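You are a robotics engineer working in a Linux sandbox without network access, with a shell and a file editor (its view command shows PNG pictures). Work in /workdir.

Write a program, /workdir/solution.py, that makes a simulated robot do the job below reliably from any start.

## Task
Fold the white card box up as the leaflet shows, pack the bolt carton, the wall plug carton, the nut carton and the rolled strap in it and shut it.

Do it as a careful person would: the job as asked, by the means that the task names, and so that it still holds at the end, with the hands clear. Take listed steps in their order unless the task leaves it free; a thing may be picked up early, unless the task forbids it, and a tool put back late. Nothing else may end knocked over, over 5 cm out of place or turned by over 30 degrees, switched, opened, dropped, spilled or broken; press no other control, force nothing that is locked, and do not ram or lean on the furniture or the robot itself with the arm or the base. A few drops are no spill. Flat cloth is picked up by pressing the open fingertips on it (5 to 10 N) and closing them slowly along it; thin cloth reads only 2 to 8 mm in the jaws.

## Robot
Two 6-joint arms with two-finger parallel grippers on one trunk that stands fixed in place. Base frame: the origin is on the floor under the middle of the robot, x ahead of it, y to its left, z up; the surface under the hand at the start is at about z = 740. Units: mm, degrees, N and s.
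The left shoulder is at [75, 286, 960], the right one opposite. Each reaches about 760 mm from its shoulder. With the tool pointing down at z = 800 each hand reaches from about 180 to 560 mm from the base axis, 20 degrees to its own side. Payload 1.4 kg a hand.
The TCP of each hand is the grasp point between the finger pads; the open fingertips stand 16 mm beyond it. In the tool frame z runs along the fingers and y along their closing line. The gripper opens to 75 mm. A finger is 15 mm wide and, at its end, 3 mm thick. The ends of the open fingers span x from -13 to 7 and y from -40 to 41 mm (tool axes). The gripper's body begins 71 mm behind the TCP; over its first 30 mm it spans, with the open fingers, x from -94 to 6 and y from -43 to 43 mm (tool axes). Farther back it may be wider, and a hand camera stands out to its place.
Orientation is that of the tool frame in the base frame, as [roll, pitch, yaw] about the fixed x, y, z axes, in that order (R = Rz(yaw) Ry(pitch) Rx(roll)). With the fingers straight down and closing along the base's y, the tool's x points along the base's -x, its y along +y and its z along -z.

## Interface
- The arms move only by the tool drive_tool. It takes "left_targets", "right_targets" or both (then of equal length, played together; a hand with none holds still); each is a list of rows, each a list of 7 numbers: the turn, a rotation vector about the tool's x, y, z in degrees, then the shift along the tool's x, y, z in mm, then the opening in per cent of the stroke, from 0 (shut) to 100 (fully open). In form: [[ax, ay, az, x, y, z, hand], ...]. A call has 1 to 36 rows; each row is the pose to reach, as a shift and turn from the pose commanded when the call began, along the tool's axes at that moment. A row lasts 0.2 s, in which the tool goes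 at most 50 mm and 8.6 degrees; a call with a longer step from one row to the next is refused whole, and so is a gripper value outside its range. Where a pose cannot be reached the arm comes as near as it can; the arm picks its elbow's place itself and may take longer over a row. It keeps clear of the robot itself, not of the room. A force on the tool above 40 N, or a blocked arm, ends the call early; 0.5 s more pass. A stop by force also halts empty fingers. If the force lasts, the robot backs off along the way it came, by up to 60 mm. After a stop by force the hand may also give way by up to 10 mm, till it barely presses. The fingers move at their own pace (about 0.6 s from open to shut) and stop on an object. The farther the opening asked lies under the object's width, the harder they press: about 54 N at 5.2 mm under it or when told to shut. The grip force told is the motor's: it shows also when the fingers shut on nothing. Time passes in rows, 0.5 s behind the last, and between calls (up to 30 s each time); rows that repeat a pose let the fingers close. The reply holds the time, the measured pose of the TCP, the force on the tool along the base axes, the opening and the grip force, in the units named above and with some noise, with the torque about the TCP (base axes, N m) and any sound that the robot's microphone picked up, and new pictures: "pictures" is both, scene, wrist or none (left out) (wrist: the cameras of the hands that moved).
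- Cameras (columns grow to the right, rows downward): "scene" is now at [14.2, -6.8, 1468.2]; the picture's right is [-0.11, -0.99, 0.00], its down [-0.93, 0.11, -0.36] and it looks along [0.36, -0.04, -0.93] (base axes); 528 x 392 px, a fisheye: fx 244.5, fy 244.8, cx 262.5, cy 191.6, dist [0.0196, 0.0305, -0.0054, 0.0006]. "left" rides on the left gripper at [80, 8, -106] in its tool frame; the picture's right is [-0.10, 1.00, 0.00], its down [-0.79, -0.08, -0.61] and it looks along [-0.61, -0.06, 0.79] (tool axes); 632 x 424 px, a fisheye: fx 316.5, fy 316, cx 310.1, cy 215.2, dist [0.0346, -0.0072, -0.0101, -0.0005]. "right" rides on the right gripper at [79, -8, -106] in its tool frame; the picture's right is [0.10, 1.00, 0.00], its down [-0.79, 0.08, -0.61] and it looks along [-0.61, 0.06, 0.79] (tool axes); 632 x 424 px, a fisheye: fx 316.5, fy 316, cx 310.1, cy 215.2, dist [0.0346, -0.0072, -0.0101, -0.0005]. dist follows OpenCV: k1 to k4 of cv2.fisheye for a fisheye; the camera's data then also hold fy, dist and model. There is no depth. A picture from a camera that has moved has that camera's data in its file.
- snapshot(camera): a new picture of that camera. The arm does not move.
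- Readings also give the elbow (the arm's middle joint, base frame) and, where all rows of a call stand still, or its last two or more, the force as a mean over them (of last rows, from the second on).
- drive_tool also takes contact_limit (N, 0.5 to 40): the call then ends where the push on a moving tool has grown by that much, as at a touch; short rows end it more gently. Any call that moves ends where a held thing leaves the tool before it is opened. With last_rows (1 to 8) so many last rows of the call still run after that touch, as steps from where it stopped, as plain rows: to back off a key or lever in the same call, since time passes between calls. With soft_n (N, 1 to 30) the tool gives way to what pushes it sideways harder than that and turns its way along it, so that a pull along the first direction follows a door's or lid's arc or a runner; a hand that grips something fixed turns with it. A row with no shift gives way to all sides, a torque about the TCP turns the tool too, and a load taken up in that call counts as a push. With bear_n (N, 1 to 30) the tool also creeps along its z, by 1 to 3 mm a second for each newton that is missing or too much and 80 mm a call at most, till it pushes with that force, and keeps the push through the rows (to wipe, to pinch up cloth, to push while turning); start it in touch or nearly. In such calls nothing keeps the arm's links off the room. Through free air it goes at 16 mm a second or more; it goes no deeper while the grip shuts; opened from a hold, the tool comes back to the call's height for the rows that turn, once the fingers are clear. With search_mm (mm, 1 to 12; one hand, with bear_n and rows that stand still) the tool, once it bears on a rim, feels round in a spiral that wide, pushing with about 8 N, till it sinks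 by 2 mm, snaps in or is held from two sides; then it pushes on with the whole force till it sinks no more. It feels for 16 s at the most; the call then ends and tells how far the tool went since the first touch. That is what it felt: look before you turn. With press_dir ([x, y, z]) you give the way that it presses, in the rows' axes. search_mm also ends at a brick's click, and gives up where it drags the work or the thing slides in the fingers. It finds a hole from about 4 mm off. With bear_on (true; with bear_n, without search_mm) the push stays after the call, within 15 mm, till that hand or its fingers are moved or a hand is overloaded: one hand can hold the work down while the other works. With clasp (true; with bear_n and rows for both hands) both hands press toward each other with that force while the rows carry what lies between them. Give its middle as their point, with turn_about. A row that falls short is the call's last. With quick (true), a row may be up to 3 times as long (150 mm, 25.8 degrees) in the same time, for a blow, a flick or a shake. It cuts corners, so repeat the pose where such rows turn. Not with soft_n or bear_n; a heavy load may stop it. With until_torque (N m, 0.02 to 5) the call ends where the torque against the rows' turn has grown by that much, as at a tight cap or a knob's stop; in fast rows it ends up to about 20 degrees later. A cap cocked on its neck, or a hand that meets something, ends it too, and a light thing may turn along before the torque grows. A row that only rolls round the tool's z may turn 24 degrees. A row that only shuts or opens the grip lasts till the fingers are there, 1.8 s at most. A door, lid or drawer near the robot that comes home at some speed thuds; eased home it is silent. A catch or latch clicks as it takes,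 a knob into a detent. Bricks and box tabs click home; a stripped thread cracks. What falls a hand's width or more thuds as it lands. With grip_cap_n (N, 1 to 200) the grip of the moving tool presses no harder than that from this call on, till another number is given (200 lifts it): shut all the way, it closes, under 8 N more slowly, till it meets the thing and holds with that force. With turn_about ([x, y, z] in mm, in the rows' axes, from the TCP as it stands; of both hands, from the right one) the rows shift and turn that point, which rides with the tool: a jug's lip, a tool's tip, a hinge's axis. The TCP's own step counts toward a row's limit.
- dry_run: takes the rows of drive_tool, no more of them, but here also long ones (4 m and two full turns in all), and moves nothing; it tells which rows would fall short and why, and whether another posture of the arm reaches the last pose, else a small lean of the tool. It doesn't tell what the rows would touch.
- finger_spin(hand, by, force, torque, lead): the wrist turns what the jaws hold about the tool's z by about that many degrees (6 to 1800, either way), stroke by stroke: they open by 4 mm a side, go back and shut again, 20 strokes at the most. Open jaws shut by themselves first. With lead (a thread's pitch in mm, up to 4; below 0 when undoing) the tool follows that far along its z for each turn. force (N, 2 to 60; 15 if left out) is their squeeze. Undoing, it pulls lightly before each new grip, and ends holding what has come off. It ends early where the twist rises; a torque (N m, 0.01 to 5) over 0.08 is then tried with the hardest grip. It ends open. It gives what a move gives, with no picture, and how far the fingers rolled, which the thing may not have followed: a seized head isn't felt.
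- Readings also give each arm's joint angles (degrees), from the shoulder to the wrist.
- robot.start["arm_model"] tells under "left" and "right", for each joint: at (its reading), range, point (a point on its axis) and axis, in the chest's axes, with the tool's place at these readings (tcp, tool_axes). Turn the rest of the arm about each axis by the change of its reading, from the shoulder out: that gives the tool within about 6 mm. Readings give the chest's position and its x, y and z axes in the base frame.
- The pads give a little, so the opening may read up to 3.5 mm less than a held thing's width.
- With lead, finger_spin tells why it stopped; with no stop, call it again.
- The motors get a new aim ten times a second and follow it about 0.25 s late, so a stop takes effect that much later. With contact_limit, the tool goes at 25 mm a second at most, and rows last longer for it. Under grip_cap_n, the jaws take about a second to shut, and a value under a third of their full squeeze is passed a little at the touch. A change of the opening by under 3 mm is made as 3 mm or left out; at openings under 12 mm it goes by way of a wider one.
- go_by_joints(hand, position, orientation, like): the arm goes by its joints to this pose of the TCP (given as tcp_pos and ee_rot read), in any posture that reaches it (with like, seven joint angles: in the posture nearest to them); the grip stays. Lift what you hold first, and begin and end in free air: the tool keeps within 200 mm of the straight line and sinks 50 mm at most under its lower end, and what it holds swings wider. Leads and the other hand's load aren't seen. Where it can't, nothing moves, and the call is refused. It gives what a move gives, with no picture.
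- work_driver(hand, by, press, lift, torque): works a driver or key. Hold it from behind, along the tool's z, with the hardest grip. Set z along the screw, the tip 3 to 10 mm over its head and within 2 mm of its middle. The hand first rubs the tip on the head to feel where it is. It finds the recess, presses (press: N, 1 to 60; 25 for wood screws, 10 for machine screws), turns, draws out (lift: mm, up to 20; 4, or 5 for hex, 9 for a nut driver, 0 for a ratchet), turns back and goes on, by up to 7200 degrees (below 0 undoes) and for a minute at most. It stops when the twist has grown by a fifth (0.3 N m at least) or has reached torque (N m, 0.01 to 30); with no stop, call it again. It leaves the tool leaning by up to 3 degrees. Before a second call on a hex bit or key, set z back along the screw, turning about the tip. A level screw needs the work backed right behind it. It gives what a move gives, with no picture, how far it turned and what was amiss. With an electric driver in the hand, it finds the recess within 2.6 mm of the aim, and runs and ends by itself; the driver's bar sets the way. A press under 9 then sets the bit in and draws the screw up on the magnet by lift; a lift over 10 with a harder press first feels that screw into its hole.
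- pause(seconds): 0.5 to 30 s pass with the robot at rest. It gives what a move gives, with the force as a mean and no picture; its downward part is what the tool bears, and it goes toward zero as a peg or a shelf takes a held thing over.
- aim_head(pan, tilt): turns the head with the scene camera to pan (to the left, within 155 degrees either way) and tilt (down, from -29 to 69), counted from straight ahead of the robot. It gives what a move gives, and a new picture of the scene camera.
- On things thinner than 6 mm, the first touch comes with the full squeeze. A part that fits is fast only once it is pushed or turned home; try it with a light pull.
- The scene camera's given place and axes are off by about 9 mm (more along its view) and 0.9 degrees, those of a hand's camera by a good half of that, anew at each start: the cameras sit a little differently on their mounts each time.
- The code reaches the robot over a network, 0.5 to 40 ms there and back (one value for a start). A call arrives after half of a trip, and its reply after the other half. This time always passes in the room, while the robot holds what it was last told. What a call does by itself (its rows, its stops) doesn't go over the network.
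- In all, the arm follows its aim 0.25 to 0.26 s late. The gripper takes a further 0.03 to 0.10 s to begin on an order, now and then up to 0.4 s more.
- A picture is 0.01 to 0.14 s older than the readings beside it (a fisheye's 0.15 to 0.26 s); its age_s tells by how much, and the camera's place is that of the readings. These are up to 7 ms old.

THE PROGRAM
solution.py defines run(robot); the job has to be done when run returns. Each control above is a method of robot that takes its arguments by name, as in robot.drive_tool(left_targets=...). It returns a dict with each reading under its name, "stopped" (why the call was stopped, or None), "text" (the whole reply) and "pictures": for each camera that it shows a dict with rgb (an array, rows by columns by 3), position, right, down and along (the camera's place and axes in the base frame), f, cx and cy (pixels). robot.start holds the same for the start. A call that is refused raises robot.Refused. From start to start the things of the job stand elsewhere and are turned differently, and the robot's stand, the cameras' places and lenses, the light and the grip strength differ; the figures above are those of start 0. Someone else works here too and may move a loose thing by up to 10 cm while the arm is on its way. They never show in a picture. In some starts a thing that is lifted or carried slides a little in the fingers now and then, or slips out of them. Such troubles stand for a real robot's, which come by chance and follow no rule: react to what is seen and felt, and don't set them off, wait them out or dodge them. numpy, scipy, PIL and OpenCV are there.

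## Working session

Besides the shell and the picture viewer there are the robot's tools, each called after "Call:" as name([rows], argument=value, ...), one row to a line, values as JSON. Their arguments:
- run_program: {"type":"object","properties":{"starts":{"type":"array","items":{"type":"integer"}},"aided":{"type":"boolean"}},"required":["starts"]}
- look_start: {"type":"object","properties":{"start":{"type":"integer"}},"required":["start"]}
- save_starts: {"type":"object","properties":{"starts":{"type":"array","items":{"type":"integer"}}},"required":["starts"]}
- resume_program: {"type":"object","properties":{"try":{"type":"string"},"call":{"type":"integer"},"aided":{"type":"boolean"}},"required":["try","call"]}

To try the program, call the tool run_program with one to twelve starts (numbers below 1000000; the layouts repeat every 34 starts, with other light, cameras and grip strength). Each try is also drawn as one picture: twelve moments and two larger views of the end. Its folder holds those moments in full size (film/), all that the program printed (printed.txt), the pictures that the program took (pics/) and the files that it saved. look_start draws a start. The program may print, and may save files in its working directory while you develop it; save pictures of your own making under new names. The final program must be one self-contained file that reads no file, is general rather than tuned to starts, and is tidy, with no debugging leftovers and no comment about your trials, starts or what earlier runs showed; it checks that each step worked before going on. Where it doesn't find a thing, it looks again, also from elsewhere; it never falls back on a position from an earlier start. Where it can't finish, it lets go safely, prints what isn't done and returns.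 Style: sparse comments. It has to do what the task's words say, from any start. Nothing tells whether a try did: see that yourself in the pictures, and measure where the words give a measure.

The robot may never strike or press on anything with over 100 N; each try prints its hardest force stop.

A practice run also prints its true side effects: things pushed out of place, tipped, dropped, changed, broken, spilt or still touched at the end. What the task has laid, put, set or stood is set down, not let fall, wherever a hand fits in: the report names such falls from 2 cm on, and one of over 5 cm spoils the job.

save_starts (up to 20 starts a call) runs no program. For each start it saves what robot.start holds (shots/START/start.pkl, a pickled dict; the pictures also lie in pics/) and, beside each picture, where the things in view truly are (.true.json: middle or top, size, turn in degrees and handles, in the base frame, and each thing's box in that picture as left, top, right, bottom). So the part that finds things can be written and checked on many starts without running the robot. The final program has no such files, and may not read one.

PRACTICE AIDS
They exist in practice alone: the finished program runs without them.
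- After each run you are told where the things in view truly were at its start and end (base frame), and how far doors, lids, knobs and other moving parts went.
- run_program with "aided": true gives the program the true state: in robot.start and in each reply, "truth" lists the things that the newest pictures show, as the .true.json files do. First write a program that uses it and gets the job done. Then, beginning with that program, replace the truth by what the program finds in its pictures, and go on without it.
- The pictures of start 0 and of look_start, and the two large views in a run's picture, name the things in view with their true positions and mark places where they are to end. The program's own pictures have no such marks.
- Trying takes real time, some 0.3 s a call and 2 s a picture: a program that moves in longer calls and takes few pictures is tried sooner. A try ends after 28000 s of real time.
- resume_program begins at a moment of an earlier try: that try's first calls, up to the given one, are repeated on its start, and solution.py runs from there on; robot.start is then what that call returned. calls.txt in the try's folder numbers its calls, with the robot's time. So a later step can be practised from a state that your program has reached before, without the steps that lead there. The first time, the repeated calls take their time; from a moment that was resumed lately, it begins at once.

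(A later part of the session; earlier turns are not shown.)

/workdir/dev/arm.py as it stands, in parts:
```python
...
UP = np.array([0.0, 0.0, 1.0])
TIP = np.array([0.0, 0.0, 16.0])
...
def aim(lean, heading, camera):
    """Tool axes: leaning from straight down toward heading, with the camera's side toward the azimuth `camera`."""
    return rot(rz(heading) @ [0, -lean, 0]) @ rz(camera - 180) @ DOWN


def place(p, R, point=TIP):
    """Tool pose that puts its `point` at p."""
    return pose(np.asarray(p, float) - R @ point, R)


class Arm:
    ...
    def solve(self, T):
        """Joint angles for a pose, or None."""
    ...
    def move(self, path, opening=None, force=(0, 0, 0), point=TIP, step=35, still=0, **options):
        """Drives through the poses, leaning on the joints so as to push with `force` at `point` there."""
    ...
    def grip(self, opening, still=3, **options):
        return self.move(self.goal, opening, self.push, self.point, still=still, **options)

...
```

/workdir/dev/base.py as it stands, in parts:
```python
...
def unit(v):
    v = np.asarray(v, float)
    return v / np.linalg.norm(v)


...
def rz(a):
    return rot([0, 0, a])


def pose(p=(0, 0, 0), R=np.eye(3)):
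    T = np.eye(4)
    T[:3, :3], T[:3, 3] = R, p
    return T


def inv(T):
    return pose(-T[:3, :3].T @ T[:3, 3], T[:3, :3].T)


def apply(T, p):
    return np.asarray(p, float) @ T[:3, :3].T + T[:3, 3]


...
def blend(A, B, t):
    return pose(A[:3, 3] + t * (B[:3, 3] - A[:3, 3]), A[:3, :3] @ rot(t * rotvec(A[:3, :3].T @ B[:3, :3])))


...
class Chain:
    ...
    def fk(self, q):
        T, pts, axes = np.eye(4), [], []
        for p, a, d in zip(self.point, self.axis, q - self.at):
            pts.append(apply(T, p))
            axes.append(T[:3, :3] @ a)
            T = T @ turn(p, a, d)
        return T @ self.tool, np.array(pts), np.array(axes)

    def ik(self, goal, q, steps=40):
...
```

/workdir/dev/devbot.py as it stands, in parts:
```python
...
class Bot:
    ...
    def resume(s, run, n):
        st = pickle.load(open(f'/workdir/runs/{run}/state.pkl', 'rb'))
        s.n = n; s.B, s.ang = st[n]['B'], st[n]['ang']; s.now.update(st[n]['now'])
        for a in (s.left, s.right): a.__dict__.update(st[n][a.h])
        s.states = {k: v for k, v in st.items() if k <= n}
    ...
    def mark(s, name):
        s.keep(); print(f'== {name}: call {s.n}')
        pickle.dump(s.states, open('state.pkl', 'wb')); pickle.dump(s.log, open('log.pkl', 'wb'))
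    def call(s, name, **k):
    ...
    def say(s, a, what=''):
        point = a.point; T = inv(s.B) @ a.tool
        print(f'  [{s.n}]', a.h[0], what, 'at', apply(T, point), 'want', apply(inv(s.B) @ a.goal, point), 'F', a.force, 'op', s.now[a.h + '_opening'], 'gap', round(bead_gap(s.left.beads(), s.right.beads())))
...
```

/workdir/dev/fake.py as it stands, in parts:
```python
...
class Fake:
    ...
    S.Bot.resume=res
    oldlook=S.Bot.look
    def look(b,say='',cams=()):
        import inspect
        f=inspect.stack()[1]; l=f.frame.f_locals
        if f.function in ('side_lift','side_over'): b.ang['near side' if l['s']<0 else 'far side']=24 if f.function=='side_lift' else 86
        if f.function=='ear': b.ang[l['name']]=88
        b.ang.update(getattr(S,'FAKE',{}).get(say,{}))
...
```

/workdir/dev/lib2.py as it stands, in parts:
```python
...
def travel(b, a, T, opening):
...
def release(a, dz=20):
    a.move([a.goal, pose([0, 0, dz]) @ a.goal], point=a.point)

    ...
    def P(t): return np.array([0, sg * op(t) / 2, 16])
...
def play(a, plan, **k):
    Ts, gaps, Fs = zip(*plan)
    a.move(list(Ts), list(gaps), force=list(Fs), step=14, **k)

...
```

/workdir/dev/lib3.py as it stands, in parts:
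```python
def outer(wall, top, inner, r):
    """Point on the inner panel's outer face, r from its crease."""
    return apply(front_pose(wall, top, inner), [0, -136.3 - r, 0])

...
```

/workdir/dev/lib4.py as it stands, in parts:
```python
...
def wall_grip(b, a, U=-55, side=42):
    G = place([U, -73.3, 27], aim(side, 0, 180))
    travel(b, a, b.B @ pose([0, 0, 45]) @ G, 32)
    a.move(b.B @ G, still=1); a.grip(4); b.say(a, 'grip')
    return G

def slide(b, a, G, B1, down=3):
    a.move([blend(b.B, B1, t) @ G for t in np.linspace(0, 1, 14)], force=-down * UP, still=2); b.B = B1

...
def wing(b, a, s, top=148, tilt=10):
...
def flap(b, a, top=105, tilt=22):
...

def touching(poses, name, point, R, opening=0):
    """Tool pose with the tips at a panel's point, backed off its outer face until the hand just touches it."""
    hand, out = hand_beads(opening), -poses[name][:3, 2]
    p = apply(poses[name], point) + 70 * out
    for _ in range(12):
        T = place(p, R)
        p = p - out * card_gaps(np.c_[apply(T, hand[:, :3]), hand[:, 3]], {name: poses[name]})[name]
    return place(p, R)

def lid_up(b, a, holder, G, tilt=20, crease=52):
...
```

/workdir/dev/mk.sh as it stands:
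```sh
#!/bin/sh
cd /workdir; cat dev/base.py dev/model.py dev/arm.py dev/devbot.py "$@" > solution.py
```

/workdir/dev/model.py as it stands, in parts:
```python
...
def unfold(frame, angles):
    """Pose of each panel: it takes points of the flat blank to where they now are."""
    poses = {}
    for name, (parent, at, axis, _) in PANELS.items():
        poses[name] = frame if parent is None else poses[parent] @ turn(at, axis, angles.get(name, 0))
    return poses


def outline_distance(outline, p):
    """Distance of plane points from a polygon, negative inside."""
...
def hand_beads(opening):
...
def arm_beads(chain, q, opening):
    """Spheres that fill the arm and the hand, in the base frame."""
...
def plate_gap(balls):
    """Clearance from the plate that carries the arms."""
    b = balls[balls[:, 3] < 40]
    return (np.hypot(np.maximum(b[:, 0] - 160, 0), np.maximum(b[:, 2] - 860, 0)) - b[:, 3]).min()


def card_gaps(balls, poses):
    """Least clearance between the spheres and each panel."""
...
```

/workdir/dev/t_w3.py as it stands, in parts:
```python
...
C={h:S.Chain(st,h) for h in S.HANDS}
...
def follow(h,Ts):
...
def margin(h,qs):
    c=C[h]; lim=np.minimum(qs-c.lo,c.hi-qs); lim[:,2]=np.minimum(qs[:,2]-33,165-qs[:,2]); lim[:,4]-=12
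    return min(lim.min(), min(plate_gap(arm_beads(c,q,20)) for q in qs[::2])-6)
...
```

View /workdir/pics/m.png

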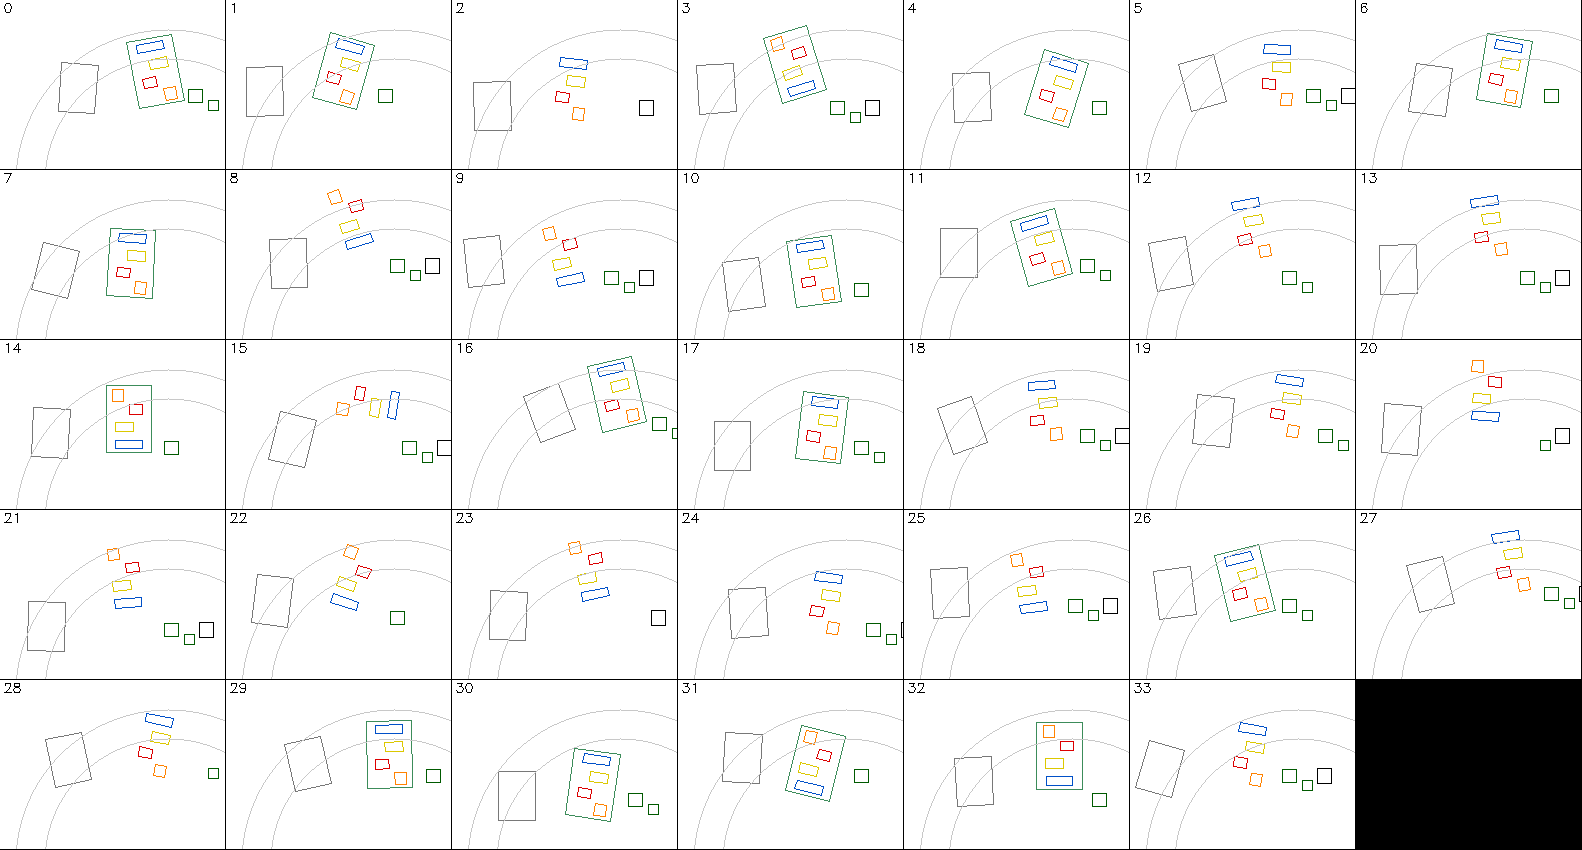

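```bash
cd /workdir; cat > dev/t_pk.py <<'E'
from t_w3 import *
L=pickle.load(open('/workdir/dev/layouts.pkl','rb'))
def frame(th):
    a,b=np.array(th['bolt carton']['centre']),np.array(th['rolled strap']['centre']); d=b-a
    return pose([*a[:2],0],rz(np.degrees(np.arctan2(d[1],d[0]))))
bd=L[0]['fittings board']; rel=inv(frame(L[0]))@pose([*bd['centre'][:2],0],rz(bd['yaw']))
def board(th): return apply(frame(th)@rel,[[95,140,0],[-95,140,0],[-95,-140,0],[95,-140,0]])[:,:2]
SLOT={'bolt carton':(-28,-26),'wall plug carton':(-52,30),'nut carton':(22,30),'rolled strap':(60,-24)}
rim=np.vstack([np.linspace(a,b,8) for a,b in zip([[103,78],[-103,78],[-103,-78],[103,-78]],[[-103,78],[-103,-78],[103,-78],[103,78]])])
if __name__=='__main__':
  for n in range(34):
    th=L[n]; P=board(th); w=th.get('wax tin'); edge=w['centre'][0]-110 if w else 260
    best=None
    for x0 in range(int(max(345,edge+75)),460,10):
      for psi in (30,40,50,60):
        for y0 in range(60,300,5):
            B=pose([x0,y0,740],rz(psi))
            if outline_distance(P,apply(B,np.c_[rim,0*rim[:,0]])[:,:2]).min()>15: break
        r=np.hypot(*(apply(B,[40,0,0])[:2]-[60,-300]))
        if best is None or r<best[0]: best=r,B,x0,y0,psi
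    r,B,x0,y0,psi=best; row=[]
    for k,s in SLOT.items():
        for lean in range(8,46,4):
            T=B@place([*s,13],aim(lean,0,180)); qs=follow('right',[pose([0,0,62])@T,T])
            if qs is not None and margin('right',qs)>5: break
        t=th[k]; m=[]
        for f in (0,180):
            T=pose(t['centre'],rz(t['yaw']+f))@place([0,0,-1],aim(lean,0,180)); qs=follow('right',[pose([0,0,50])@T,T]); m.append(-9 if qs is None else round(margin('right',qs)))
        row.append(f"{lean}:{max(m)}({np.hypot(*(np.array(t['centre'][:2])-[60,-300])):.0f})")
    print(n,int(edge),round(P[:,1].max()),(x0,y0,psi),round(r),*row)
E
cd dev; time python3 t_pk.py
```

```text
0 310 -127 (385, 60, 30) 523 8:-9(569) 8:16(499) 12:30(423) 16:40(371)
1 310 42 (385, 130, 40) 578 12:-9(594) 8:-9(523) 24:40(501) 28:52(406)
2 260 16 (345, 135, 30) 556 8:-9(532) 8:30(459) 24:53(428) 24:38(334)
3 260 45 (345, 60, 30) 497 8:33(433) 8:10(508) 8:-9(574) 12:-9(643)
4 260 -104 (345, 60, 30) 497 8:18(493) 8:37(418) 8:43(377) 12:34(286)
5 310 -110 (385, 60, 30) 523 8:-9(561) 8:22(485) 12:37(427) 16:37(349)
6 310 -101 (385, 60, 30) 523 8:-9(572) 8:16(496) 12:35(446) 16:46(361)
7 260 -42 (345, 95, 30) 524 8:14(498) 8:36(423) 12:46(381) 16:33(292)
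8 310 4 (385, 60, 30) 523 8:21(484) 8:-9(558) 12:-9(629) 16:-9(692)
9 260 49 (345, 120, 30) 544 8:43(366) 8:33(442) 20:24(496) 20:-9(575)
10 210 -53 (345, 60, 30) 497 8:27(465) 8:39(389) 8:46(332) 12:27(254)
11 310 -44 (385, 60, 30) 523 8:-9(559) 8:21(487) 12:33(416) 16:34(356)
12 260 15 (345, 60, 30) 497 8:-9(655) 8:-9(579) 8:-1(519) 12:31(445)
13 260 -38 (345, 60, 30) 497 8:-9(649) 8:-9(574) 8:7(512) 12:32(439)
14 260 -42 (345, 65, 30) 500 8:44(363) 8:34(437) 8:22(488) 12:-9(569)
15 260 -43 (345, 60, 30) 497 8:18(488) 8:21(484) 8:-9(555) 12:9(517)
16 360 -165 (435, 60, 60) 558 8:-9(637) 8:-9(570) 16:23(489) 28:41(449)
17 260 -90 (345, 60, 30) 497 8:12(507) 8:34(431) 8:42(382) 12:37(296)
18 310 -78 (385, 60, 30) 523 8:-9(584) 8:9(509) 12:32(448) 16:33(374)
19 310 -135 (385, 60, 30) 523 8:-9(592) 8:3(516) 12:31(460) 16:39(381)
20 260 -42 (345, 60, 30) 497 8:27(470) 8:-9(545) 8:-9(597) 12:-9(678)
21 210 -20 (345, 60, 30) 497 8:38(408) 8:23(484) 8:-9(541) 12:-9(619)
22 260 8 (345, 60, 40) 498 8:38(427) 8:17(493) 8:-9(518) 12:-9(611)
23 260 -56 (345, 60, 30) 497 8:34(422) 8:18(495) 8:-9(566) 12:-9(631)
24 210 -100 (345, 60, 30) 497 8:23(483) 8:38(408) 8:45(359) 12:31(273)
25 310 -17 (385, 70, 30) 531 8:40(386) 8:28(462) 16:-1(521) 20:-9(597)
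26 310 46 (385, 105, 30) 557 8:-9(609) 8:-9(534) 20:31(476) 24:32(399)
27 360 -126 (435, 60, 60) 558 8:-9(651) 8:-9(580) 16:10(506) 28:31(450)
28 260 -123 (345, 60, 30) 497 8:-9(593) 8:0(518) 8:28(466) 12:42(382)
29 310 -185 (385, 60, 30) 523 8:-9(554) 8:22(482) 12:35(412) 16:32(350)
30 210 -73 (345, 60, 30) 497 8:33(439) 8:44(364) 8:46(325) 12:21(232)
31 310 -44 (385, 80, 30) 538 8:47(347) 8:38(417) 16:37(454) 20:-5(543)
32 210 -152 (345, 60, 30) 497 8:40(344) 8:35(419) 8:21(485) 12:-9(555)
33 310 21 (385, 125, 30) 572 8:-9(586) 8:2(511) 24:45(480) 28:50(386)
real	0m4.774s
user	0m4.852s
sys	0m0.036s
```

```bash
cd /workdir; cat > dev/lib5.py <<'E'

ITEMS = {'bolt carton': (36, (-28, -26)), 'wall plug carton': (40, (-52, 30)), 'nut carton': (40, (22, 30)), 'rolled strap': (48, (60, -24))}

def ease(a, path):
    """Least margin of the joints along a path."""
    q, worst = a.solve(path[0]), 99
    for T in path:
        if q is None: return -99
        q, miss = a.chain.ik(T, q)
        worst = min(worst, (q - a.chain.lo).min(), (a.chain.hi - q).min(), q[2] - 35, plate_gap(arm_beads(a.chain, q, 40)) - 6, 99 - 99 * miss)
    return worst

def item_pose(b, name):
    t = b.things[name]; return pose([*t['centre'][:2], t['centre'][2] - 11], rz(t['yaw']))

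def pull(b, a, name, to):
    I = item_pose(b, name); d = I[:2, 3] - a.chain.point[0, :2]; az = np.degrees(np.arctan2(d[1], d[0]))
    lean = np.interp(np.linalg.norm(d), [520, 690], [20, 46]); R = aim(lean, az, az + 180)
    T = place(I[:3, 3] + 22 * UP, R, [7, 0, 16]); way = np.r_[to - I[:2, 3], 0]
    travel(b, a, pose(20 * UP) @ T, 24)
    a.move([T] * 3, force=np.outer([0.1, 0.5, 1], -UP * 8), step=8); b.say(a, 'press')
    a.move([T, pose(way) @ T], force=4 * unit(way) - 8 * UP, step=14, still=1); b.say(a, 'pulled'); a.move(a.goal, force=-6 * UP); release(a, 45); b.look('pulled', (a.h,))
    print('  ', name, I[:3, 3], '->', b.things[name]['centre'], b.things[name]['yaw'], 'want', to)

def pack(b, a, name):
    width, slot = ITEMS[name]
    for lean in range(8, 46, 4):
        G = place([3, 0, 8], aim(lean, 0, 180)); P = b.B @ pose([*slot, 3]) @ G
        if ease(a, [pose(60 * UP) @ P, P]) > 10: break
    for attempt in range(2):
        I = item_pose(b, name)
        options = [I @ pose(R=rz(f)) @ G for f in (range(0, 360, 30) if 'strap' in name else (0, 180))]
        m, T = max(((ease(a, [pose(50 * UP) @ T, T]), T) for T in options), key=lambda x: x[0])
        if m > 6: break
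        d = I[:2, 3] - a.chain.point[0, :2]; pull(b, a, name, a.chain.point[0, :2] + 470 * unit(d))
    travel(b, a, pose(35 * UP) @ T, width + 24)
    a.move(T, step=15, still=2); F0 = a.force; a.grip(width - 4); b.say(a, name)
    a.move(pose(45 * UP) @ T, step=15, still=3, carrying=True); print('   weight', b.now.get('right_mean force'), b.now['right_grasp_force'])
    q0, q1 = a.aimed, a.solve(pose(60 * UP) @ P)
    a.move([blend(a.goal, pose(60 * UP) @ P, t) for t in np.linspace(0.1, 1, 10)], still=1, carrying=True); b.look('over', (a.h,))
    a.move(P, step=15, still=2, force=-UP); b.say(a, 'set'); a.grip(width + 8); a.move(pose(70 * UP) @ P, step=20, still=1); b.look('packed', (a.h,))
    print('  ', name, apply(inv(b.B), b.things[name]['centre']), b.things[name]['yaw'], lean)
E
cat > dev/exp22.py <<'E'
FAKE = {'turned': {'back': 38, 'lid': 0}, 'rest near wing': {'near wing': 86}, 'rest far wing': {'far wing': 86}, 'rest flap': dict(flap=62, lid=24)}
def run(robot):
    b = Bot(robot); L, Rt = b.left, b.right
    b.resume('050_start0', 221)
    b.things = pickle.load(open('/workdir/dev/layouts.pkl', 'rb'))[0]
    G = place([-55, -73.3, 27], aim(40, 0, 180))
    B = pose([400, 215, 740], rz(60)); b.ang['back'] = 39
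    wing(b, L, 1); b.mark('far')
    travel(b, L, L.chain.fk(np.array([-40, 15, 100, 60, 90, 0.]))[0], 36)
    slide(b, Rt, G, B, 1)
    slide(b, Rt, G, pose([425, 210, 740], rz(28))); b.look('turned', ('scene', 'right')); b.mark('back again')
    flap(b, L)
    travel(b, L, L.chain.fk(np.array([-50, 15, 100, 60, 90, 0.]))[0], 36); b.mark('flap')
    slide(b, Rt, G, pose([395, 110, 740], rz(38))); Rt.grip(30); Rt.move(pose(50 * UP) @ Rt.goal, still=1); b.look('placed', ('scene', 'right')); b.mark('placed')
    for name in ('rolled strap', 'nut carton', 'wall plug carton', 'bolt carton'):
        pack(b, Rt, name); b.mark(name)
E
sed -i "s/^    oldlook=S.Bot.look/    if hasattr(S,'pull'):\n        op=S.pull\n        def pull(b,a,n,to):\n            op(b,a,n,to); b.things[n]['centre'][:2]=list(to)\n        S.pull=pull\n    oldlook=S.Bot.look/" dev/fake.py
dev/mk.sh dev/lib2.py dev/lib3.py dev/lib4.py dev/lib5.py dev/exp22.py; python3 dev/fake.py
```

```text
   LOW elbow, gap, limit, plate, card left [ 82.7 181.7   0.4  66.   75.2] [-46.4  13.5  97.1  73.2  56.8   8.6]
   LOW elbow, gap, limit, plate, card left [101.4 231.6  25.3  66.   -1.4] [ -6.  -27.6 136.9  44.   81.4 -90.6]
   LOW elbow, gap, limit, plate, card left [111.2 231.6  27.4  66.   -1.4] [-16.5  -2.4 111.2  56.2  73.7 -43.4]
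== far: call 229
== back again: call 232
== flap: call 244
== placed: call 247
   weight None 28.8
   rolled strap [-230.8 -353.9   23. ] -79.0 28
== rolled strap: call 255
   weight None 28.8
   nut carton [-142.4 -313.9   23. ] -79.0 24
== nut carton: call 263
   weight None 28.8
   wall plug carton [-100.1 -391.3   23. ] -79.0 8
== wall plug carton: call 271
   bolt carton [ 624. -226.  752.] -> [624.0, -226.0, 763.0] -79.0 want [ 526.  -238.9]
   weight None 28.8
   bolt carton [-111.5 -355.6   23. ] -79.0 12
== bolt carton: call 284
```

Call:
resume_program(try="050_start0", call=221, aided=true)

```text
start 0: the program ran to its end; ended at 572 s after 84 calls; force stops 0; side effects: none; picture: runs/051_start0/film.png
truly, at the start (base frame, mm): white card box middle [452.0, 74.0, 741.0], turned -4.0 degrees; bolt carton middle [624.0, -226.0, 763.0], turned -79.0 degrees; white card box inside top [453.0, 76.0, 743.0], turned -4.0 degrees; wall plug carton middle [557.0, -260.0, 763.0], turned -79.0 degrees; nut carton middle [476.0, -225.0, 763.0], turned -79.0 degrees; rolled strap middle [431.0, -311.0, 763.0], turned -79.0 degrees; white card box left side middle [325.0, 84.0, 741.0], turned to 0.0 degrees (shut 90.0, open 0.0); white card box left front ear middle [318.0, -19.0, 741.0], turned to -0.0 degrees (shut 90.0, open 0.0); white card box left back ear middle [332.0, 186.0, 741.0], turned to 0.0 degrees (shut 90.0, open 0.0); wax tin middle [420.0, -415.0, 761.0], turned -90.0 degrees; white card box inner wall middle [441.0, -88.0, 741.0], turned to -0.0 degrees (shut 90.0, open 0.0); fittings board middle [522.0, -247.0, 746.0], turned -79.0 degrees; white card box wall top middle [443.0, -58.0, 741.0], turned to -0.0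 degrees (shut 90.0, open 0.0); white card box front wall middle [445.0, -29.0, 741.0], turned to -0.0 degrees (shut 90.0, open 0.0); wax pad middle [380.0, -488.0, 750.0], turned -90.0 degrees; white card box back wall middle [460.0, 178.0, 741.0], turned to -0.0 degrees (shut 90.0, open 0.0)
truly, at the end (base frame, mm): white card box middle [357.0, 188.0, 741.0], turned 29.0 degrees; bolt carton middle [507.0, -184.0, 763.0], turned -63.0 degrees; white card box inside top [356.0, 190.0, 743.0], turned 29.0 degrees; wall plug carton middle [294.0, 186.0, 754.0], turned -151.0 degrees; nut carton middle [355.0, 220.0, 754.0], turned 29.0 degrees; rolled strap middle [421.0, 198.0, 754.0], turned -3.0 degrees; white card box wall top middle [393.0, 124.0, 795.0], turned to 85.1 degrees (shut 90.0, open 0.0); white card box front wall middle [394.0, 121.0, 768.0], turned to 89.5 degrees (shut 90.0, open 0.0); white card box inner wall middle [391.0, 127.0, 769.0], turned to 94.1 degrees (shut 90.0, open 0.0); white card box left front ear middle [329.0, 89.0, 768.0], turned to 89.6 degrees (shut 90.0, open 0.0); white card box left side middle [268.0, 139.0, 768.0], turned to 89.1 degrees (shut 90.0, open 0.0); white card box lid flap middle [263.0, 358.0, 908.0], turned to 55.4 degrees (shut 90.0, open 0.0); white card box right side middle [446.0, 238.0, 768.0], turned to 89.1 degrees (shut 90.0, open 0.0); white card box left back ear middle [257.0, 218.0, 768.0], turned to 87.8 degrees (shut 90.0, open 0.0); white card box right lid wing middle [372.0, 365.0, 842.0], turned to 84.9 degrees (shut 90.0, open 0.0); white card box lid middle [278.0, 330.0, 828.0], turned to 24.8 degrees (shut 90.0, open 0.0)
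truly, parts that move: white card box left side turns from 90 (shut) to 0 (open) degrees: 0 at the start, 0 to 89.2 on the way, 89.1 at the end; white card box left front ear turns from 90 (shut) to 0 (open) degrees: -0 at the start, -0 to 89.6 on the way, 89.6 at the end; white card box left back ear turns from 90 (shut) to 0 (open) degrees: 0 at the start, 0 to 88.2 on the way, 87.8 at the end; white card box inner wall turns from 90 (shut) to 0 (open) degrees: -0 at the start, -0 to 94.1 on the way, 94.1 at the end; white card box wall top turns from 90 (shut) to 0 (open) degrees: -0 at the start, -0 to 88.3 on the way, 85.1 at the end; white card box front wall turns from 90 (shut) to 0 (open) degrees: -0 at the start, -0 to 89.8 on the way, 89.5 at the end; white card box back wall turns from 90 (shut) to 0 (open) degrees: -0 at the start, -0 to 43.1 on the way, 31.1 at the end; white card box lid flap turns from 90 (shut) to 0 (open) degrees: 1.3 at the start, -13.9 to 98.5 on the way, 55.4 at the end
769 59 21 fw=85 flap=-1
== far: call 233
  [238] look turned 423 214 742 29 0 lid=-1 back=37
== back again: call 238
  [242] look pinched 424 213 742 28 0 flap=-4
  [245] look bent 428 211 741 26 0 flap=9 lid=55 back=41
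   LOW elbow, gap, limit, plate, card left [112.6  32.5  27.5  66.  -31. ] [ 11.2  28.9 112.6  60.5 150.   37.2]
  [249] look bent 431 212 742 26 0 flap=98 lid=32 back=19
  [253] look rest flap 431 212 742 26 0 flap=56 lid=27 back=32
== flap: call 254
  [259] look placed 396 112 741 37 0 
== placed: call 259
  [262] r rolled strap at [-229.4 -361.    18.4] want [-226.4 -361.9   20. ] F [-0.4  1.   3.1] op 49.6 gap 510
   weight [0.01, 0.05, -1.69] 52.9
  [265] look over 396 112 741 37 0 
  [266] r set at [ 60.3 -23.4   9.4] want [ 63. -24.  11.] F [-1.8 -1.   4.4] op 49.2 gap 316
  [269] look packed 397 111 741 37 0 
   rolled strap [ 60.6 -19.3  14. ] 5.0 32
== rolled strap: call 269
  [272] r nut carton at [-141.  -317.1   17.8] want [-140.4 -318.6   20. ] F [-0.6 -0.1  2.6] op 39.6 gap 492
   weight [1.0, 0.34, -1.68] 32.2
  [275] look over 397 111 741 37 0 
  [276] r set at [16.2 29.4  9.5] want [25. 30. 11.] F [-2.3 -4.3  6.9] op 39.6 gap 266
  [279] look packed 397 111 741 37 0 
   nut carton [14.3 30.6 14. ] 37.0 24
== nut carton: call 279
  [282] r wall plug carton at [ -94.7 -391.1   17.1] want [ -94.2 -389.9   20. ] F [-5.  -0.2  1. ] op 38.8 gap 509
   weight [0.01, -0.27, -1.23] 29.5
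  [285] look over 397 111 741 37 0 
  [286] r set at [-54.4  29.1   8.9] want [-49.  30.  11.] F [-0.9 -0.4  6.1] op 38.8 gap 255
  [289] look packed 397 111 741 37 0 
   wall plug carton [-55.1  31.5  14. ] -144.0 8
== wall plug carton: call 289
  [291] r press at [ -19.8 -408.7   35.6] want [ -16.1 -408.8   37.2] F [-4.8 -1.1 15.7] op 25.6 gap 509
  [292] r pulled at [ -97.5 -362.    37. ] want [-102.1 -360.1   37.2] F [3.8 0.7 8.1] op 25.6 gap 509
  [295] look pulled 397 111 741 37 0 
   bolt carton [ 624. -226.  752.] -> [533.0, -234.0, 763.0] -79.0 want [ 526.  -238.9]
  [298] r bolt carton at [-101.5 -361.    17.1] want [-100.3 -360.1   20. ] F [-4.4 -0.3 -0.6] op 35.8 gap 509
   weight [1.39, 0.27, -2.78] 32.5
   STOP right stopped in row 6 (right hand): the held thing left the tool; the comma
  [301] look over 397 111 741 37 0 
  [302] r set at [-23.5 -27.8  11.2] want [-25. -26.  11.] F [-2.3 -4.3  0.9] op 32.6 gap 313
  [305] look packed 357 188 741 29 0 top=85 lid=25
   bolt carton [ -49.2 -398.1   23. ] -63.0 12
== bolt carton: call 305
```

```bash
cd /workdir; cat > dev/t_sh.py <<'E'
from t_w3 import *
def behind(poses,p,R,way):
    hand=hand_beads(0); p=np.array(p,float)
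    for _ in range(14):
        T=place(p,R); p=p+way*min(card_gaps(np.c_[apply(T,hand[:,:3]),hand[:,3]],poses).values())
    return place(p,R)
def A(back,lid,z,lean,d,cam):
    P=unfold(np.eye(4),dict(back=back,lid=lid)); R=aim(lean,-90+d,cam)
    return behind({k:P[k] for k in('back','lid')},[0,200,z],R,np.array([0,-1.,0]))
def Bp(lam,th,lean,d,cam):
    P=unfold(np.eye(4),dict(back=90,lid=90-lam,flap=th)); return touching(P,'flap',[0,273+28,0],aim(lean,90+d,cam))
As={(l,d,c):[A(32,25,75,l,d,180+c),A(60,30,65,l,d,180+c),A(90,25,42,l,d,180+c)] for l in (42,52) for d in (-30,0,25) for c in (d,)}
Bs={(l,d):[Bp(64,56,l-10,d,180+d)@pose([0,0,-25]),Bp(64,56,l-10,d,180+d),Bp(45,95,l-4,d,180+d),Bp(25,115,l,d,180+d),Bp(10,104,l+4,d,180+d)] for l in (40,50) for d in (-45,-25,0)}
G=place([-55,-73.3,27],aim(40,0,180))
for x0,y0 in ((400,110),(400,160),(440,130)):
  for psi in (0,15,30,45):
    B=pose([x0,y0,740],rz(psi))
    def m(h,Ts):
        qs=follow(h,[B@T for T in Ts]); return -99 if qs is None else round(margin(h,qs))
    q=solve('right',B@G); P=unfold(B,{'back':90,'lid':33,'flap':56,'near wing':85}); g=card_gaps(arm_beads(C['right'],q,9),{k:P[k] for k in ('lid','flap','near wing')})
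    print(x0,y0,psi,'grip',m('right',[G]),round(min(g.values())),'A',sorted([(m('left',v),k[:2]) for k,v in As.items()])[::-1][:3],'B',sorted([(m('right',v),k) for k,v in Bs.items()])[::-1][:4])
E
cd dev; time python3 t_sh.py
```

```text
400 110 0 grip 5 -2 A [(34, (42, 25)), (31, (42, 0)), (24, (52, 25))] B [(42, (40, -25)), (41, (50, -25)), (30, (50, 0)), (28, (50, -45))]
400 110 15 grip 30 -2 A [(34, (42, 0)), (24, (52, 0)), (22, (42, 25))] B [(44, (40, -45)), (42, (50, -45)), (36, (50, -25)), (29, (40, -25))]
400 110 30 grip 46 -2 A [(34, (42, -30)), (24, (52, -30)), (23, (42, 0))] B [(39, (50, -45)), (32, (40, -45)), (24, (50, -25)), (1, (40, -25))]
400 110 45 grip 50 -2 A [(22, (42, -30)), (7, (52, -30)), (2, (42, 0))] B [(29, (50, -45)), (10, (40, -45)), (-99, (50, 0)), (-99, (50, -25))]
400 160 0 grip 5 -2 A [(34, (42, 25)), (24, (52, 25)), (22, (42, 0))] B [(44, (50, -25)), (29, (40, -25)), (25, (50, -45)), (25, (40, -45))]
400 160 15 grip 30 -2 A [(34, (42, 0)), (25, (42, 25)), (24, (52, 0))] B [(40, (50, -45)), (34, (50, -25)), (31, (40, -45)), (11, (40, -25))]
400 160 30 grip 57 -2 A [(28, (42, 0)), (28, (42, -30)), (21, (52, -30))] B [(38, (50, -45)), (15, (40, -45)), (7, (50, -25)), (-99, (50, 0))]
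400 160 45 grip 60 -2 A [(25, (42, -30)), (9, (42, 0)), (7, (52, -30))] B [(15, (50, -45)), (-99, (50, 0)), (-99, (50, -25)), (-99, (40, 0))]
440 130 0 grip 44 -2 A [(34, (42, 25)), (24, (52, 25)), (22, (42, 0))] B [(43, (50, -25)), (30, (50, -45)), (30, (40, -45)), (23, (40, -25))]
440 130 15 grip 54 -2 A [(34, (42, 0)), (32, (42, 25)), (27, (52, 25))] B [(44, (50, -45)), (26, (50, -25)), (26, (40, -45)), (-4, (40, -25))]
440 130 30 grip 58 -2 A [(34, (42, 0)), (31, (42, -30)), (25, (52, 0))] B [(31, (50, -45)), (5, (40, -45)), (-99, (50, 0)), (-99, (50, -25))]
440 130 45 grip 60 -2 A [(31, (42, -30)), (17, (52, -30)), (12, (42, 0))] B [(0, (50, -45)), (-99, (50, 0)), (-99, (50, -25)), (-99, (40, 0))]
real	0m2.074s
user	0m2.095s
sys	0m0.076s
```

```bash
cd /workdir; python3 - <<'E'
s=open('dev/lib4.py').read()
s=s.replace("def touching(poses, name, point, R, opening=0):","def touching(poses, name, point, R, opening=0, P=TIP):").replace("        T = place(p, R)\n","        T = place(p, R, P)\n").replace("    return place(p, R)\n","    return place(p, R, P)\n")
open('dev/lib4.py','w').write(s)
s=open('dev/lib5.py').read()
s=s.replace("    a.move([blend(a.goal, pose(60 * UP) @ P, t) for t in np.linspace(0.1, 1, 10)], still=1, carrying=True); b.look('over', (a.h,))","    if not a.move([blend(a.goal, pose(60 * UP) @ P, t) for t in np.linspace(0.1, 1, 10)], still=1, carrying=True):\n        a.grip(60); b.look('lost', ('scene', a.h,)); return pack(b, a, name)\n    b.look('over', (a.h,))")
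s+='''
def shut(b, A, B, gap=62):
    F = b.B; Rb = F[:3, :3]; P = np.array([0, -gap / 2, 16.]); v = Rb[:, 1]
    def panels(back, lid, flap=56): return unfold(F, dict(back=back, lid=lid, flap=flap))
    def rear(back, lid, s):
        poses = panels(back, lid); n, d = poses['lid'][:3, 2], poses['lid'][:3, 1]
        return touching(poses, 'lid', [0, 129.9 + s, 0], Rb @ aim(52, -90, 180), gap, P), gap, 180 / (s + 50 * (back < 88)) * (n - 0.4 * d)
    stop = F @ place([0, -79, 36], aim(56, 60, 150))
    travel(b, B, pose(-20 * v) @ stop, 0); B.move(stop, force=1.5 * v, step=10, still=1)
    b0, l0 = b.ang['back'], b.ang['lid']
    plan = [rear(*x) for x in np.r_[np.linspace((b0, l0, 70), (90, l0 + 10, 52), 14), np.linspace((90, l0 + 13, 51), (90, 62, 43), 8)]]
    travel(b, A, pose(30 * v) @ plan[0][0], gap); A.move(plan[0][0], point=P)
    play(A, plan[:7], point=P); b.look('half', (B.h,)); B.move(stop, force=3.5 * v)
    play(A, plan[7:14], point=P, still=1); b.look('back', (B.h,))
    play(A, plan[14:], point=P, still=2); b.look('lid', (B.h, A.h)); b.say(A); b.say(B); b.mark('lid low')
    B.move([stop, pose(-45 * v) @ stop], step=10, still=1); b.look('free', (B.h,)); b.say(A)
    def front(lam, th, f, r=28):
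        poses = panels(90, 90 - lam, th); T = touching(poses, 'flap', [0, 273 + r, 0], Rb @ aim(46, 60, 150))
        return T, 0, f * unit(apply(F, [0, 76.6, 55]) - apply(T, TIP))
    plan = [front(*x) for x in ((28, 56, 0), (28, 62, 3), (28, 72, 6), (28, 85, 8), (28, 98, 8), (27, 112, 8), (23, 112, 8), (19, 110, 8), (15, 108, 8))]
    T0 = plan[0][0]; B.move([pose(-45 * v + 85 * UP) @ stop, T0 @ pose([0, 0, -20])]); b.look('near', (B.h,))
    for i, j in ((0, 3), (3, 6), (6, 9)):
        play(B, plan[i:j], still=1); b.look('flap', (B.h,)); b.say(B); b.say(A)
    A.move(pose(-9 * UP) @ A.goal, force=A.push - 2 * UP, point=P, still=1); b.look('follow', (B.h,))
    B.move([B.goal, pose(-25 * v + 8 * UP) @ B.goal], step=8, still=1); b.look('let go', (B.h,)); b.mark('tucked')
    R = Rb @ aim(36, 60, 150)
    path = [touching(panels(90, lid), 'lid', [0, 250, 0], R) for lid in (66, 76, 83, 90, 90)]
    B.move([pose(55 * UP) @ B.goal] + path, force=np.outer([0, 0, 2, 5, 6, 12], -UP), step=14, still=2); b.look('pressed', (B.h,)); b.say(B)
    A.move([A.goal, A.goal @ pose([0, 0, -50])], point=P); b.look('left off', (A.h,))
    B.move([B.goal, pose(60 * UP) @ B.goal], step=12, still=1); b.look('right off', (A.h, B.h,))
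    b.call('pause', seconds=20); b.look('later', (A.h, B.h, 'scene'))
'''
open('dev/lib5.py','w').write(s)
E
cat > dev/exp23.py <<'E'
def run(robot):
    b = Bot(robot); L, Rt = b.left, b.right
    b.resume('051_start0', 289)
    b.things = pickle.load(open('/workdir/dev/layouts.pkl', 'rb'))[0]
    pack(b, Rt, 'bolt carton'); b.mark('packed')
    G = wall_grip(b, Rt, -45, 36); slide(b, Rt, G, pose([410, 140, 740], rz(15)), 1); Rt.grip(24); Rt.move(pose(50 * UP) @ Rt.goal, still=1); b.look('placed', ('scene', 'right')); b.mark('placed')
    shut(b, L, Rt); b.mark('end')
E
dev/mk.sh dev/lib2.py dev/lib3.py dev/lib4.py dev/lib5.py dev/exp23.py; python3 dev/fake.py
```

```text
   bolt carton [ 624. -226.  752.] -> [624.0, -226.0, 763.0] -79.0 want [ 526.  -238.9]
   weight None 0.0
   bolt carton [-107.5 -357.    23. ] -79.0 12
== packed: call 302
== placed: call 308
   LOW elbow, gap, limit, plate, card left [107.9 192.9  36.2  66.  -12. ] [-19.2  32.9 113.6  38.8  38.2  -6.9]
   LOW elbow, gap, limit, plate, card left [114.5 129.8  36.   66.  -30.5] [ -9.1  32.3 118.6  21.6  38.4   9.6]
   LOW elbow, gap, limit, plate, card left [118.7 114.   36.4  66.  -31. ] [ -7.7  35.9 119.4  15.5  38.6  11.7]
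== lid low: call 316
   LOW elbow, gap, limit, plate, card left [119.5  88.5  36.6  66.  -33.7] [ -7.7  37.5 119.5  13.8  38.6  11.7]
== tucked: call 323
   LOW elbow, gap, limit, plate, card left [116.6  99.1  36.   66.  -33.7] [-14.3  33.2 116.6  29.3  38.    1.1]
== end: call 327
```

Call:
resume_program(try="051_start0", call=289, aided=true)

```text
start 0: the program ran to its end; ended at 646 s after 61 calls; force stops 0; side effects: fittings box flap is still touched; picture: runs/052_start0/film.png
truly, at the start (base frame, mm): white card box middle [452.0, 74.0, 741.0], turned -4.0 degrees; bolt carton middle [624.0, -226.0, 763.0], turned -79.0 degrees; white card box inside top [453.0, 76.0, 743.0], turned -4.0 degrees; wall plug carton middle [557.0, -260.0, 763.0], turned -79.0 degrees; nut carton middle [476.0, -225.0, 763.0], turned -79.0 degrees; rolled strap middle [431.0, -311.0, 763.0], turned -79.0 degrees; white card box left side middle [325.0, 84.0, 741.0], turned to 0.0 degrees (shut 90.0, open 0.0); white card box left front ear middle [318.0, -19.0, 741.0], turned to -0.0 degrees (shut 90.0, open 0.0); white card box left back ear middle [332.0, 186.0, 741.0], turned to 0.0 degrees (shut 90.0, open 0.0); wax tin middle [420.0, -415.0, 761.0], turned -90.0 degrees; white card box inner wall middle [441.0, -88.0, 741.0], turned to -0.0 degrees (shut 90.0, open 0.0); fittings board middle [522.0, -247.0, 746.0], turned -79.0 degrees; white card box wall top middle [443.0, -58.0, 741.0], turned to -0.0 degrees (shut 90.0, open 0.0); white card box front wall middle [445.0, -29.0, 741.0], turned to -0.0 degrees (shut 90.0, open 0.0); wax pad middle [380.0, -488.0, 750.0], turned -90.0 degrees; white card box back wall middle [460.0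, 178.0, 741.0], turned to -0.0 degrees (shut 90.0, open 0.0)
truly, at the end (base frame, mm): white card box middle [408.0, 143.0, 741.0], turned 15.0 degrees; bolt carton middle [405.0, 42.0, 751.0], turned 15.0 degrees; nut carton middle [477.0, -225.0, 763.0], turned -79.0 degrees; white card box lid flap middle [425.0, 83.0, 874.0], turned to -3.1 degrees (shut 90.0, open 0.0); white card box back wall middle [387.0, 220.0, 768.0], turned to 84.3 degrees (shut 90.0, open 0.0); white card box lid middle [403.0, 162.0, 828.0], turned to 67.1 degrees (shut 90.0, open 0.0); white card box wall top middle [427.0, 72.0, 795.0], turned to 86.6 degrees (shut 90.0, open 0.0); white card box left back ear middle [319.0, 195.0, 768.0], turned to 89.2 degrees (shut 90.0, open 0.0); white card box inner wall middle [426.0, 76.0, 769.0], turned to 92.6 degrees (shut 90.0, open 0.0); white card box front wall middle [428.0, 69.0, 768.0], turned to 89.5 degrees (shut 90.0, open 0.0); white card box left lid wing middle [312.0, 124.0, 812.0], turned to 87.4 degrees (shut 90.0, open 0.0); white card box left front ear middle [357.0, 53.0, 768.0], turned to 89.6 degrees (shut 90.0, open 0.0); white card box left side middle [310.0, 117.0, 768.0], turned to 89.3 degrees (shut 90.0, open 0.0); fittings box leaflet middle [728.0, 136.0, 883.0], turned -92.0 degrees; fittings board middle [522.0, -247.0, 746.0], turned -79.0 degrees
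truly, parts that move: white card box left side turns from 90 (shut) to 0 (open) degrees: 0 at the start, 0 to 89.3 on the way, 89.3 at the end; white card box left front ear turns from 90 (shut) to 0 (open) degrees: -0 at the start, -0 to 90.3 on the way, 89.6 at the end; white card box left back ear turns from 90 (shut) to 0 (open) degrees: 0 at the start, 0 to 90.1 on the way, 89.2 at the end; white card box inner wall turns from 90 (shut) to 0 (open) degrees: -0 at the start, -0 to 94.1 on the way, 92.6 at the end; white card box wall top turns from 90 (shut) to 0 (open) degrees: -0 at the start, -0 to 87.9 on the way, 86.6 at the end; white card box front wall turns from 90 (shut) to 0 (open) degrees: -0 at the start, -0 to 90.5 on the way, 89.5 at the end; white card box back wall turns from 90 (shut) to 0 (open) degrees: -0 at the start, -0 to 90.5 on the way, 84.3 at the end; white card box left lid wing turns from 90 (shut) to 0 (open) degrees: 84.2 at the start, 84 to 88 on the way, 87.4 at the end
k pulled 397 111 741 37 0 
   bolt carton [ 624. -226.  752.] -> [537.0, -235.0, 763.0] -79.0 want [ 526.  -238.9]
  [298] r bolt carton at [ -97.5 -361.4   25.6] want [ -97.7 -363.3   20. ] F [-3.  -0.2 17. ] op 35.4 gap 509
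   weight [1.15, 0.32, -2.94] 33.0
  [301] look over 358 176 741 28 0 
  [302] r set at [ -22.2 -106.3   18. ] want [ -16.7 -105.3   11. ] F [ 0.1  0.2 18.1] op 35.2 gap 312
  [305] look packed 355 182 741 28 0 
   bolt carton [ -22.5 -112.6   11. ] 37.0 12
== packed: call 305
  [308] r grip at [-45.7 -72.6  24.4] want [-45.  -73.3  27. ] F [-0.6 -2.4  1.8] op 9.0 gap 237
  [313] look placed 407 143 741 15 0 
== placed: call 313
   LOW elbow, gap, limit, plate, card left [108.  191.7  36.3  66.  -12. ] [-19.8  32.8 113.9  39.4  38.3  -7.8]
  [319] look half 404 150 741 14 0 lid=34 back=64
   LOW elbow, gap, limit, plate, card left [114.8 131.5  36.   66.   -5.4] [ -9.6  32.  119.   22.1  38.3   8.7]
  [322] look back 404 150 741 15 0 back=90 lid=46 nbe=90 fbe=90
  [325] look lid 405 148 741 15 0 lid=72 nw=88 fw=88
  [325] l  at [-4.3 39.3 66.6] want [ 0.6 33.6 75.6] F [-2.1  6.9  8. ] op 62.6 gap 120
  [325] r  at [  5.  -83.1  36.8] want [  0.6 -84.3  36. ] F [-0.2 -4.9  2.1] op 0.0 gap 120
== lid low: call 325
  [327] look free 406 145 741 15 0 
  [327] l  at [-3.9 40.4 66.7] want [ 0.4 36.8 75.6] F [-0.7  1.6  3.4] op 62.4 gap 164
  [329] look near 406 144 741 15 0 
  [331] look flap 406 144 741 15 0 
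  [331] r  at [ -2.3 -68.6 102.9] want [  0.7 -73.5 105. ] F [0.4 0.6 1.4] op 0.0 gap 110
  [331] l  at [-3.5 41.  66.7] want [ 0.7 37.7 75.6] F [-0.9  1.   3.2] op 62.2 gap 110
  [333] look flap 406 144 741 15 0 
  [333] r  at [ -1.8 -49.9  96.6] want [  0.7 -60.   92.3] F [-2.7 -2.5  0.8] op 0.0 gap 90
  [333] l  at [-3.5 41.  66.7] want [ 0.7 37.7 75.6] F [-0.4  1.1  3.9] op 62.2 gap 90
  [335] look flap 406 144 741 15 0 lid=81
  [335] r  at [ -3.6 -53.9  71.9] want [  0.7 -67.2  63.6] F [-0.6  0.1  2.3] op 0.0 gap 90
  [335] l  at [-2.5 41.4 65.3] want [ 0.7 37.7 75.6] F [-0.5  0.2  1. ] op 62.0 gap 90
  [337] look follow 407 143 741 15 0 flap=51 lid=84
  [339] look let go 407 143 741 15 0 flap=47
== tucked: call 339
  [341] look pressed 407 143 741 15 0 back=88 flap=-26 lid=92
  [341] r  at [ -7.4 -38.8  58.6] want [ -0.  -43.5  57.5] F [-4.7 -6.5 17. ] op 0.0 gap 75
  [343] look left off 407 143 741 15 0 flap=-32
  [346] look right off 408 143 741 15 0 flap=-4 back=84 lid=68
  [350] look later 408 143 741 15 0 
== end: call 350
```

```bash
cd /workdir; python3 - <<'E'
s=open('dev/lib5.py').read()
s=s.replace("180 / (s + 50 * (back < 88)) * (n - 0.4 * d)","110 / (s + 50 * (back < 88)) * (n - 0.4 * d)").replace("(90, 62, 43), 8)","(90, 58, 43), 8)")
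s=s.replace("""    plan = [front(*x) for x in ((28, 56, 0), (28, 62, 3), (28, 72, 6), (28, 85, 8), (28, 98, 8), (27, 112, 8),""","""    lam, th = 90 - b.ang['lid'], b.ang['flap']; F = b.B
    plan = [front(*x) for x in ((lam, th, 0), (lam, th + 6, 3), (lam, th + 16, 5), (lam, 85, 7), (lam, 98, 7), (27, 112, 7),""").replace("(23, 112, 8), (19, 110, 8), (15, 108, 8)","(23, 112, 7), (19, 110, 7), (15, 108, 7)")
open('dev/lib5.py','w').write(s)
E
cat > dev/exp23.py <<'E'
FAKE = {'lid': dict(lid=60)}
def run(robot):
    b = Bot(robot); L, Rt = b.left, b.right
    b.resume('052_start0', 313)
    shut(b, L, Rt); b.mark('end')
E
dev/mk.sh dev/lib2.py dev/lib3.py dev/lib4.py dev/lib5.py dev/exp23.py; python3 dev/fake.py
```

```text
   LOW elbow, gap, limit, plate, card left [108.  192.6  36.3  66.  -12. ] [-19.8  32.8 113.9  39.4  38.3  -7.8]
   LOW elbow, gap, limit, plate, card left [114.8 129.6  36.   66.  -30.8] [ -9.6  32.  119.   22.1  38.3   8.7]
   LOW elbow, gap, limit, plate, card left [119.2 116.4  36.4  66.  -31. ] [ -8.6  35.2 119.8  16.9  38.5  10.4]
== lid low: call 321
   LOW elbow, gap, limit, plate, card left [119.9  91.5  36.5  66.  -12. ] [ -8.6  36.8 119.9  15.2  38.5  10.4]
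== tucked: call 328
   LOW elbow, gap, limit, plate, card left [116.7 101.6  36.   66.  -12. ] [-15.2  32.7 116.7  30.8  38.   -0.3]
== end: call 332
```

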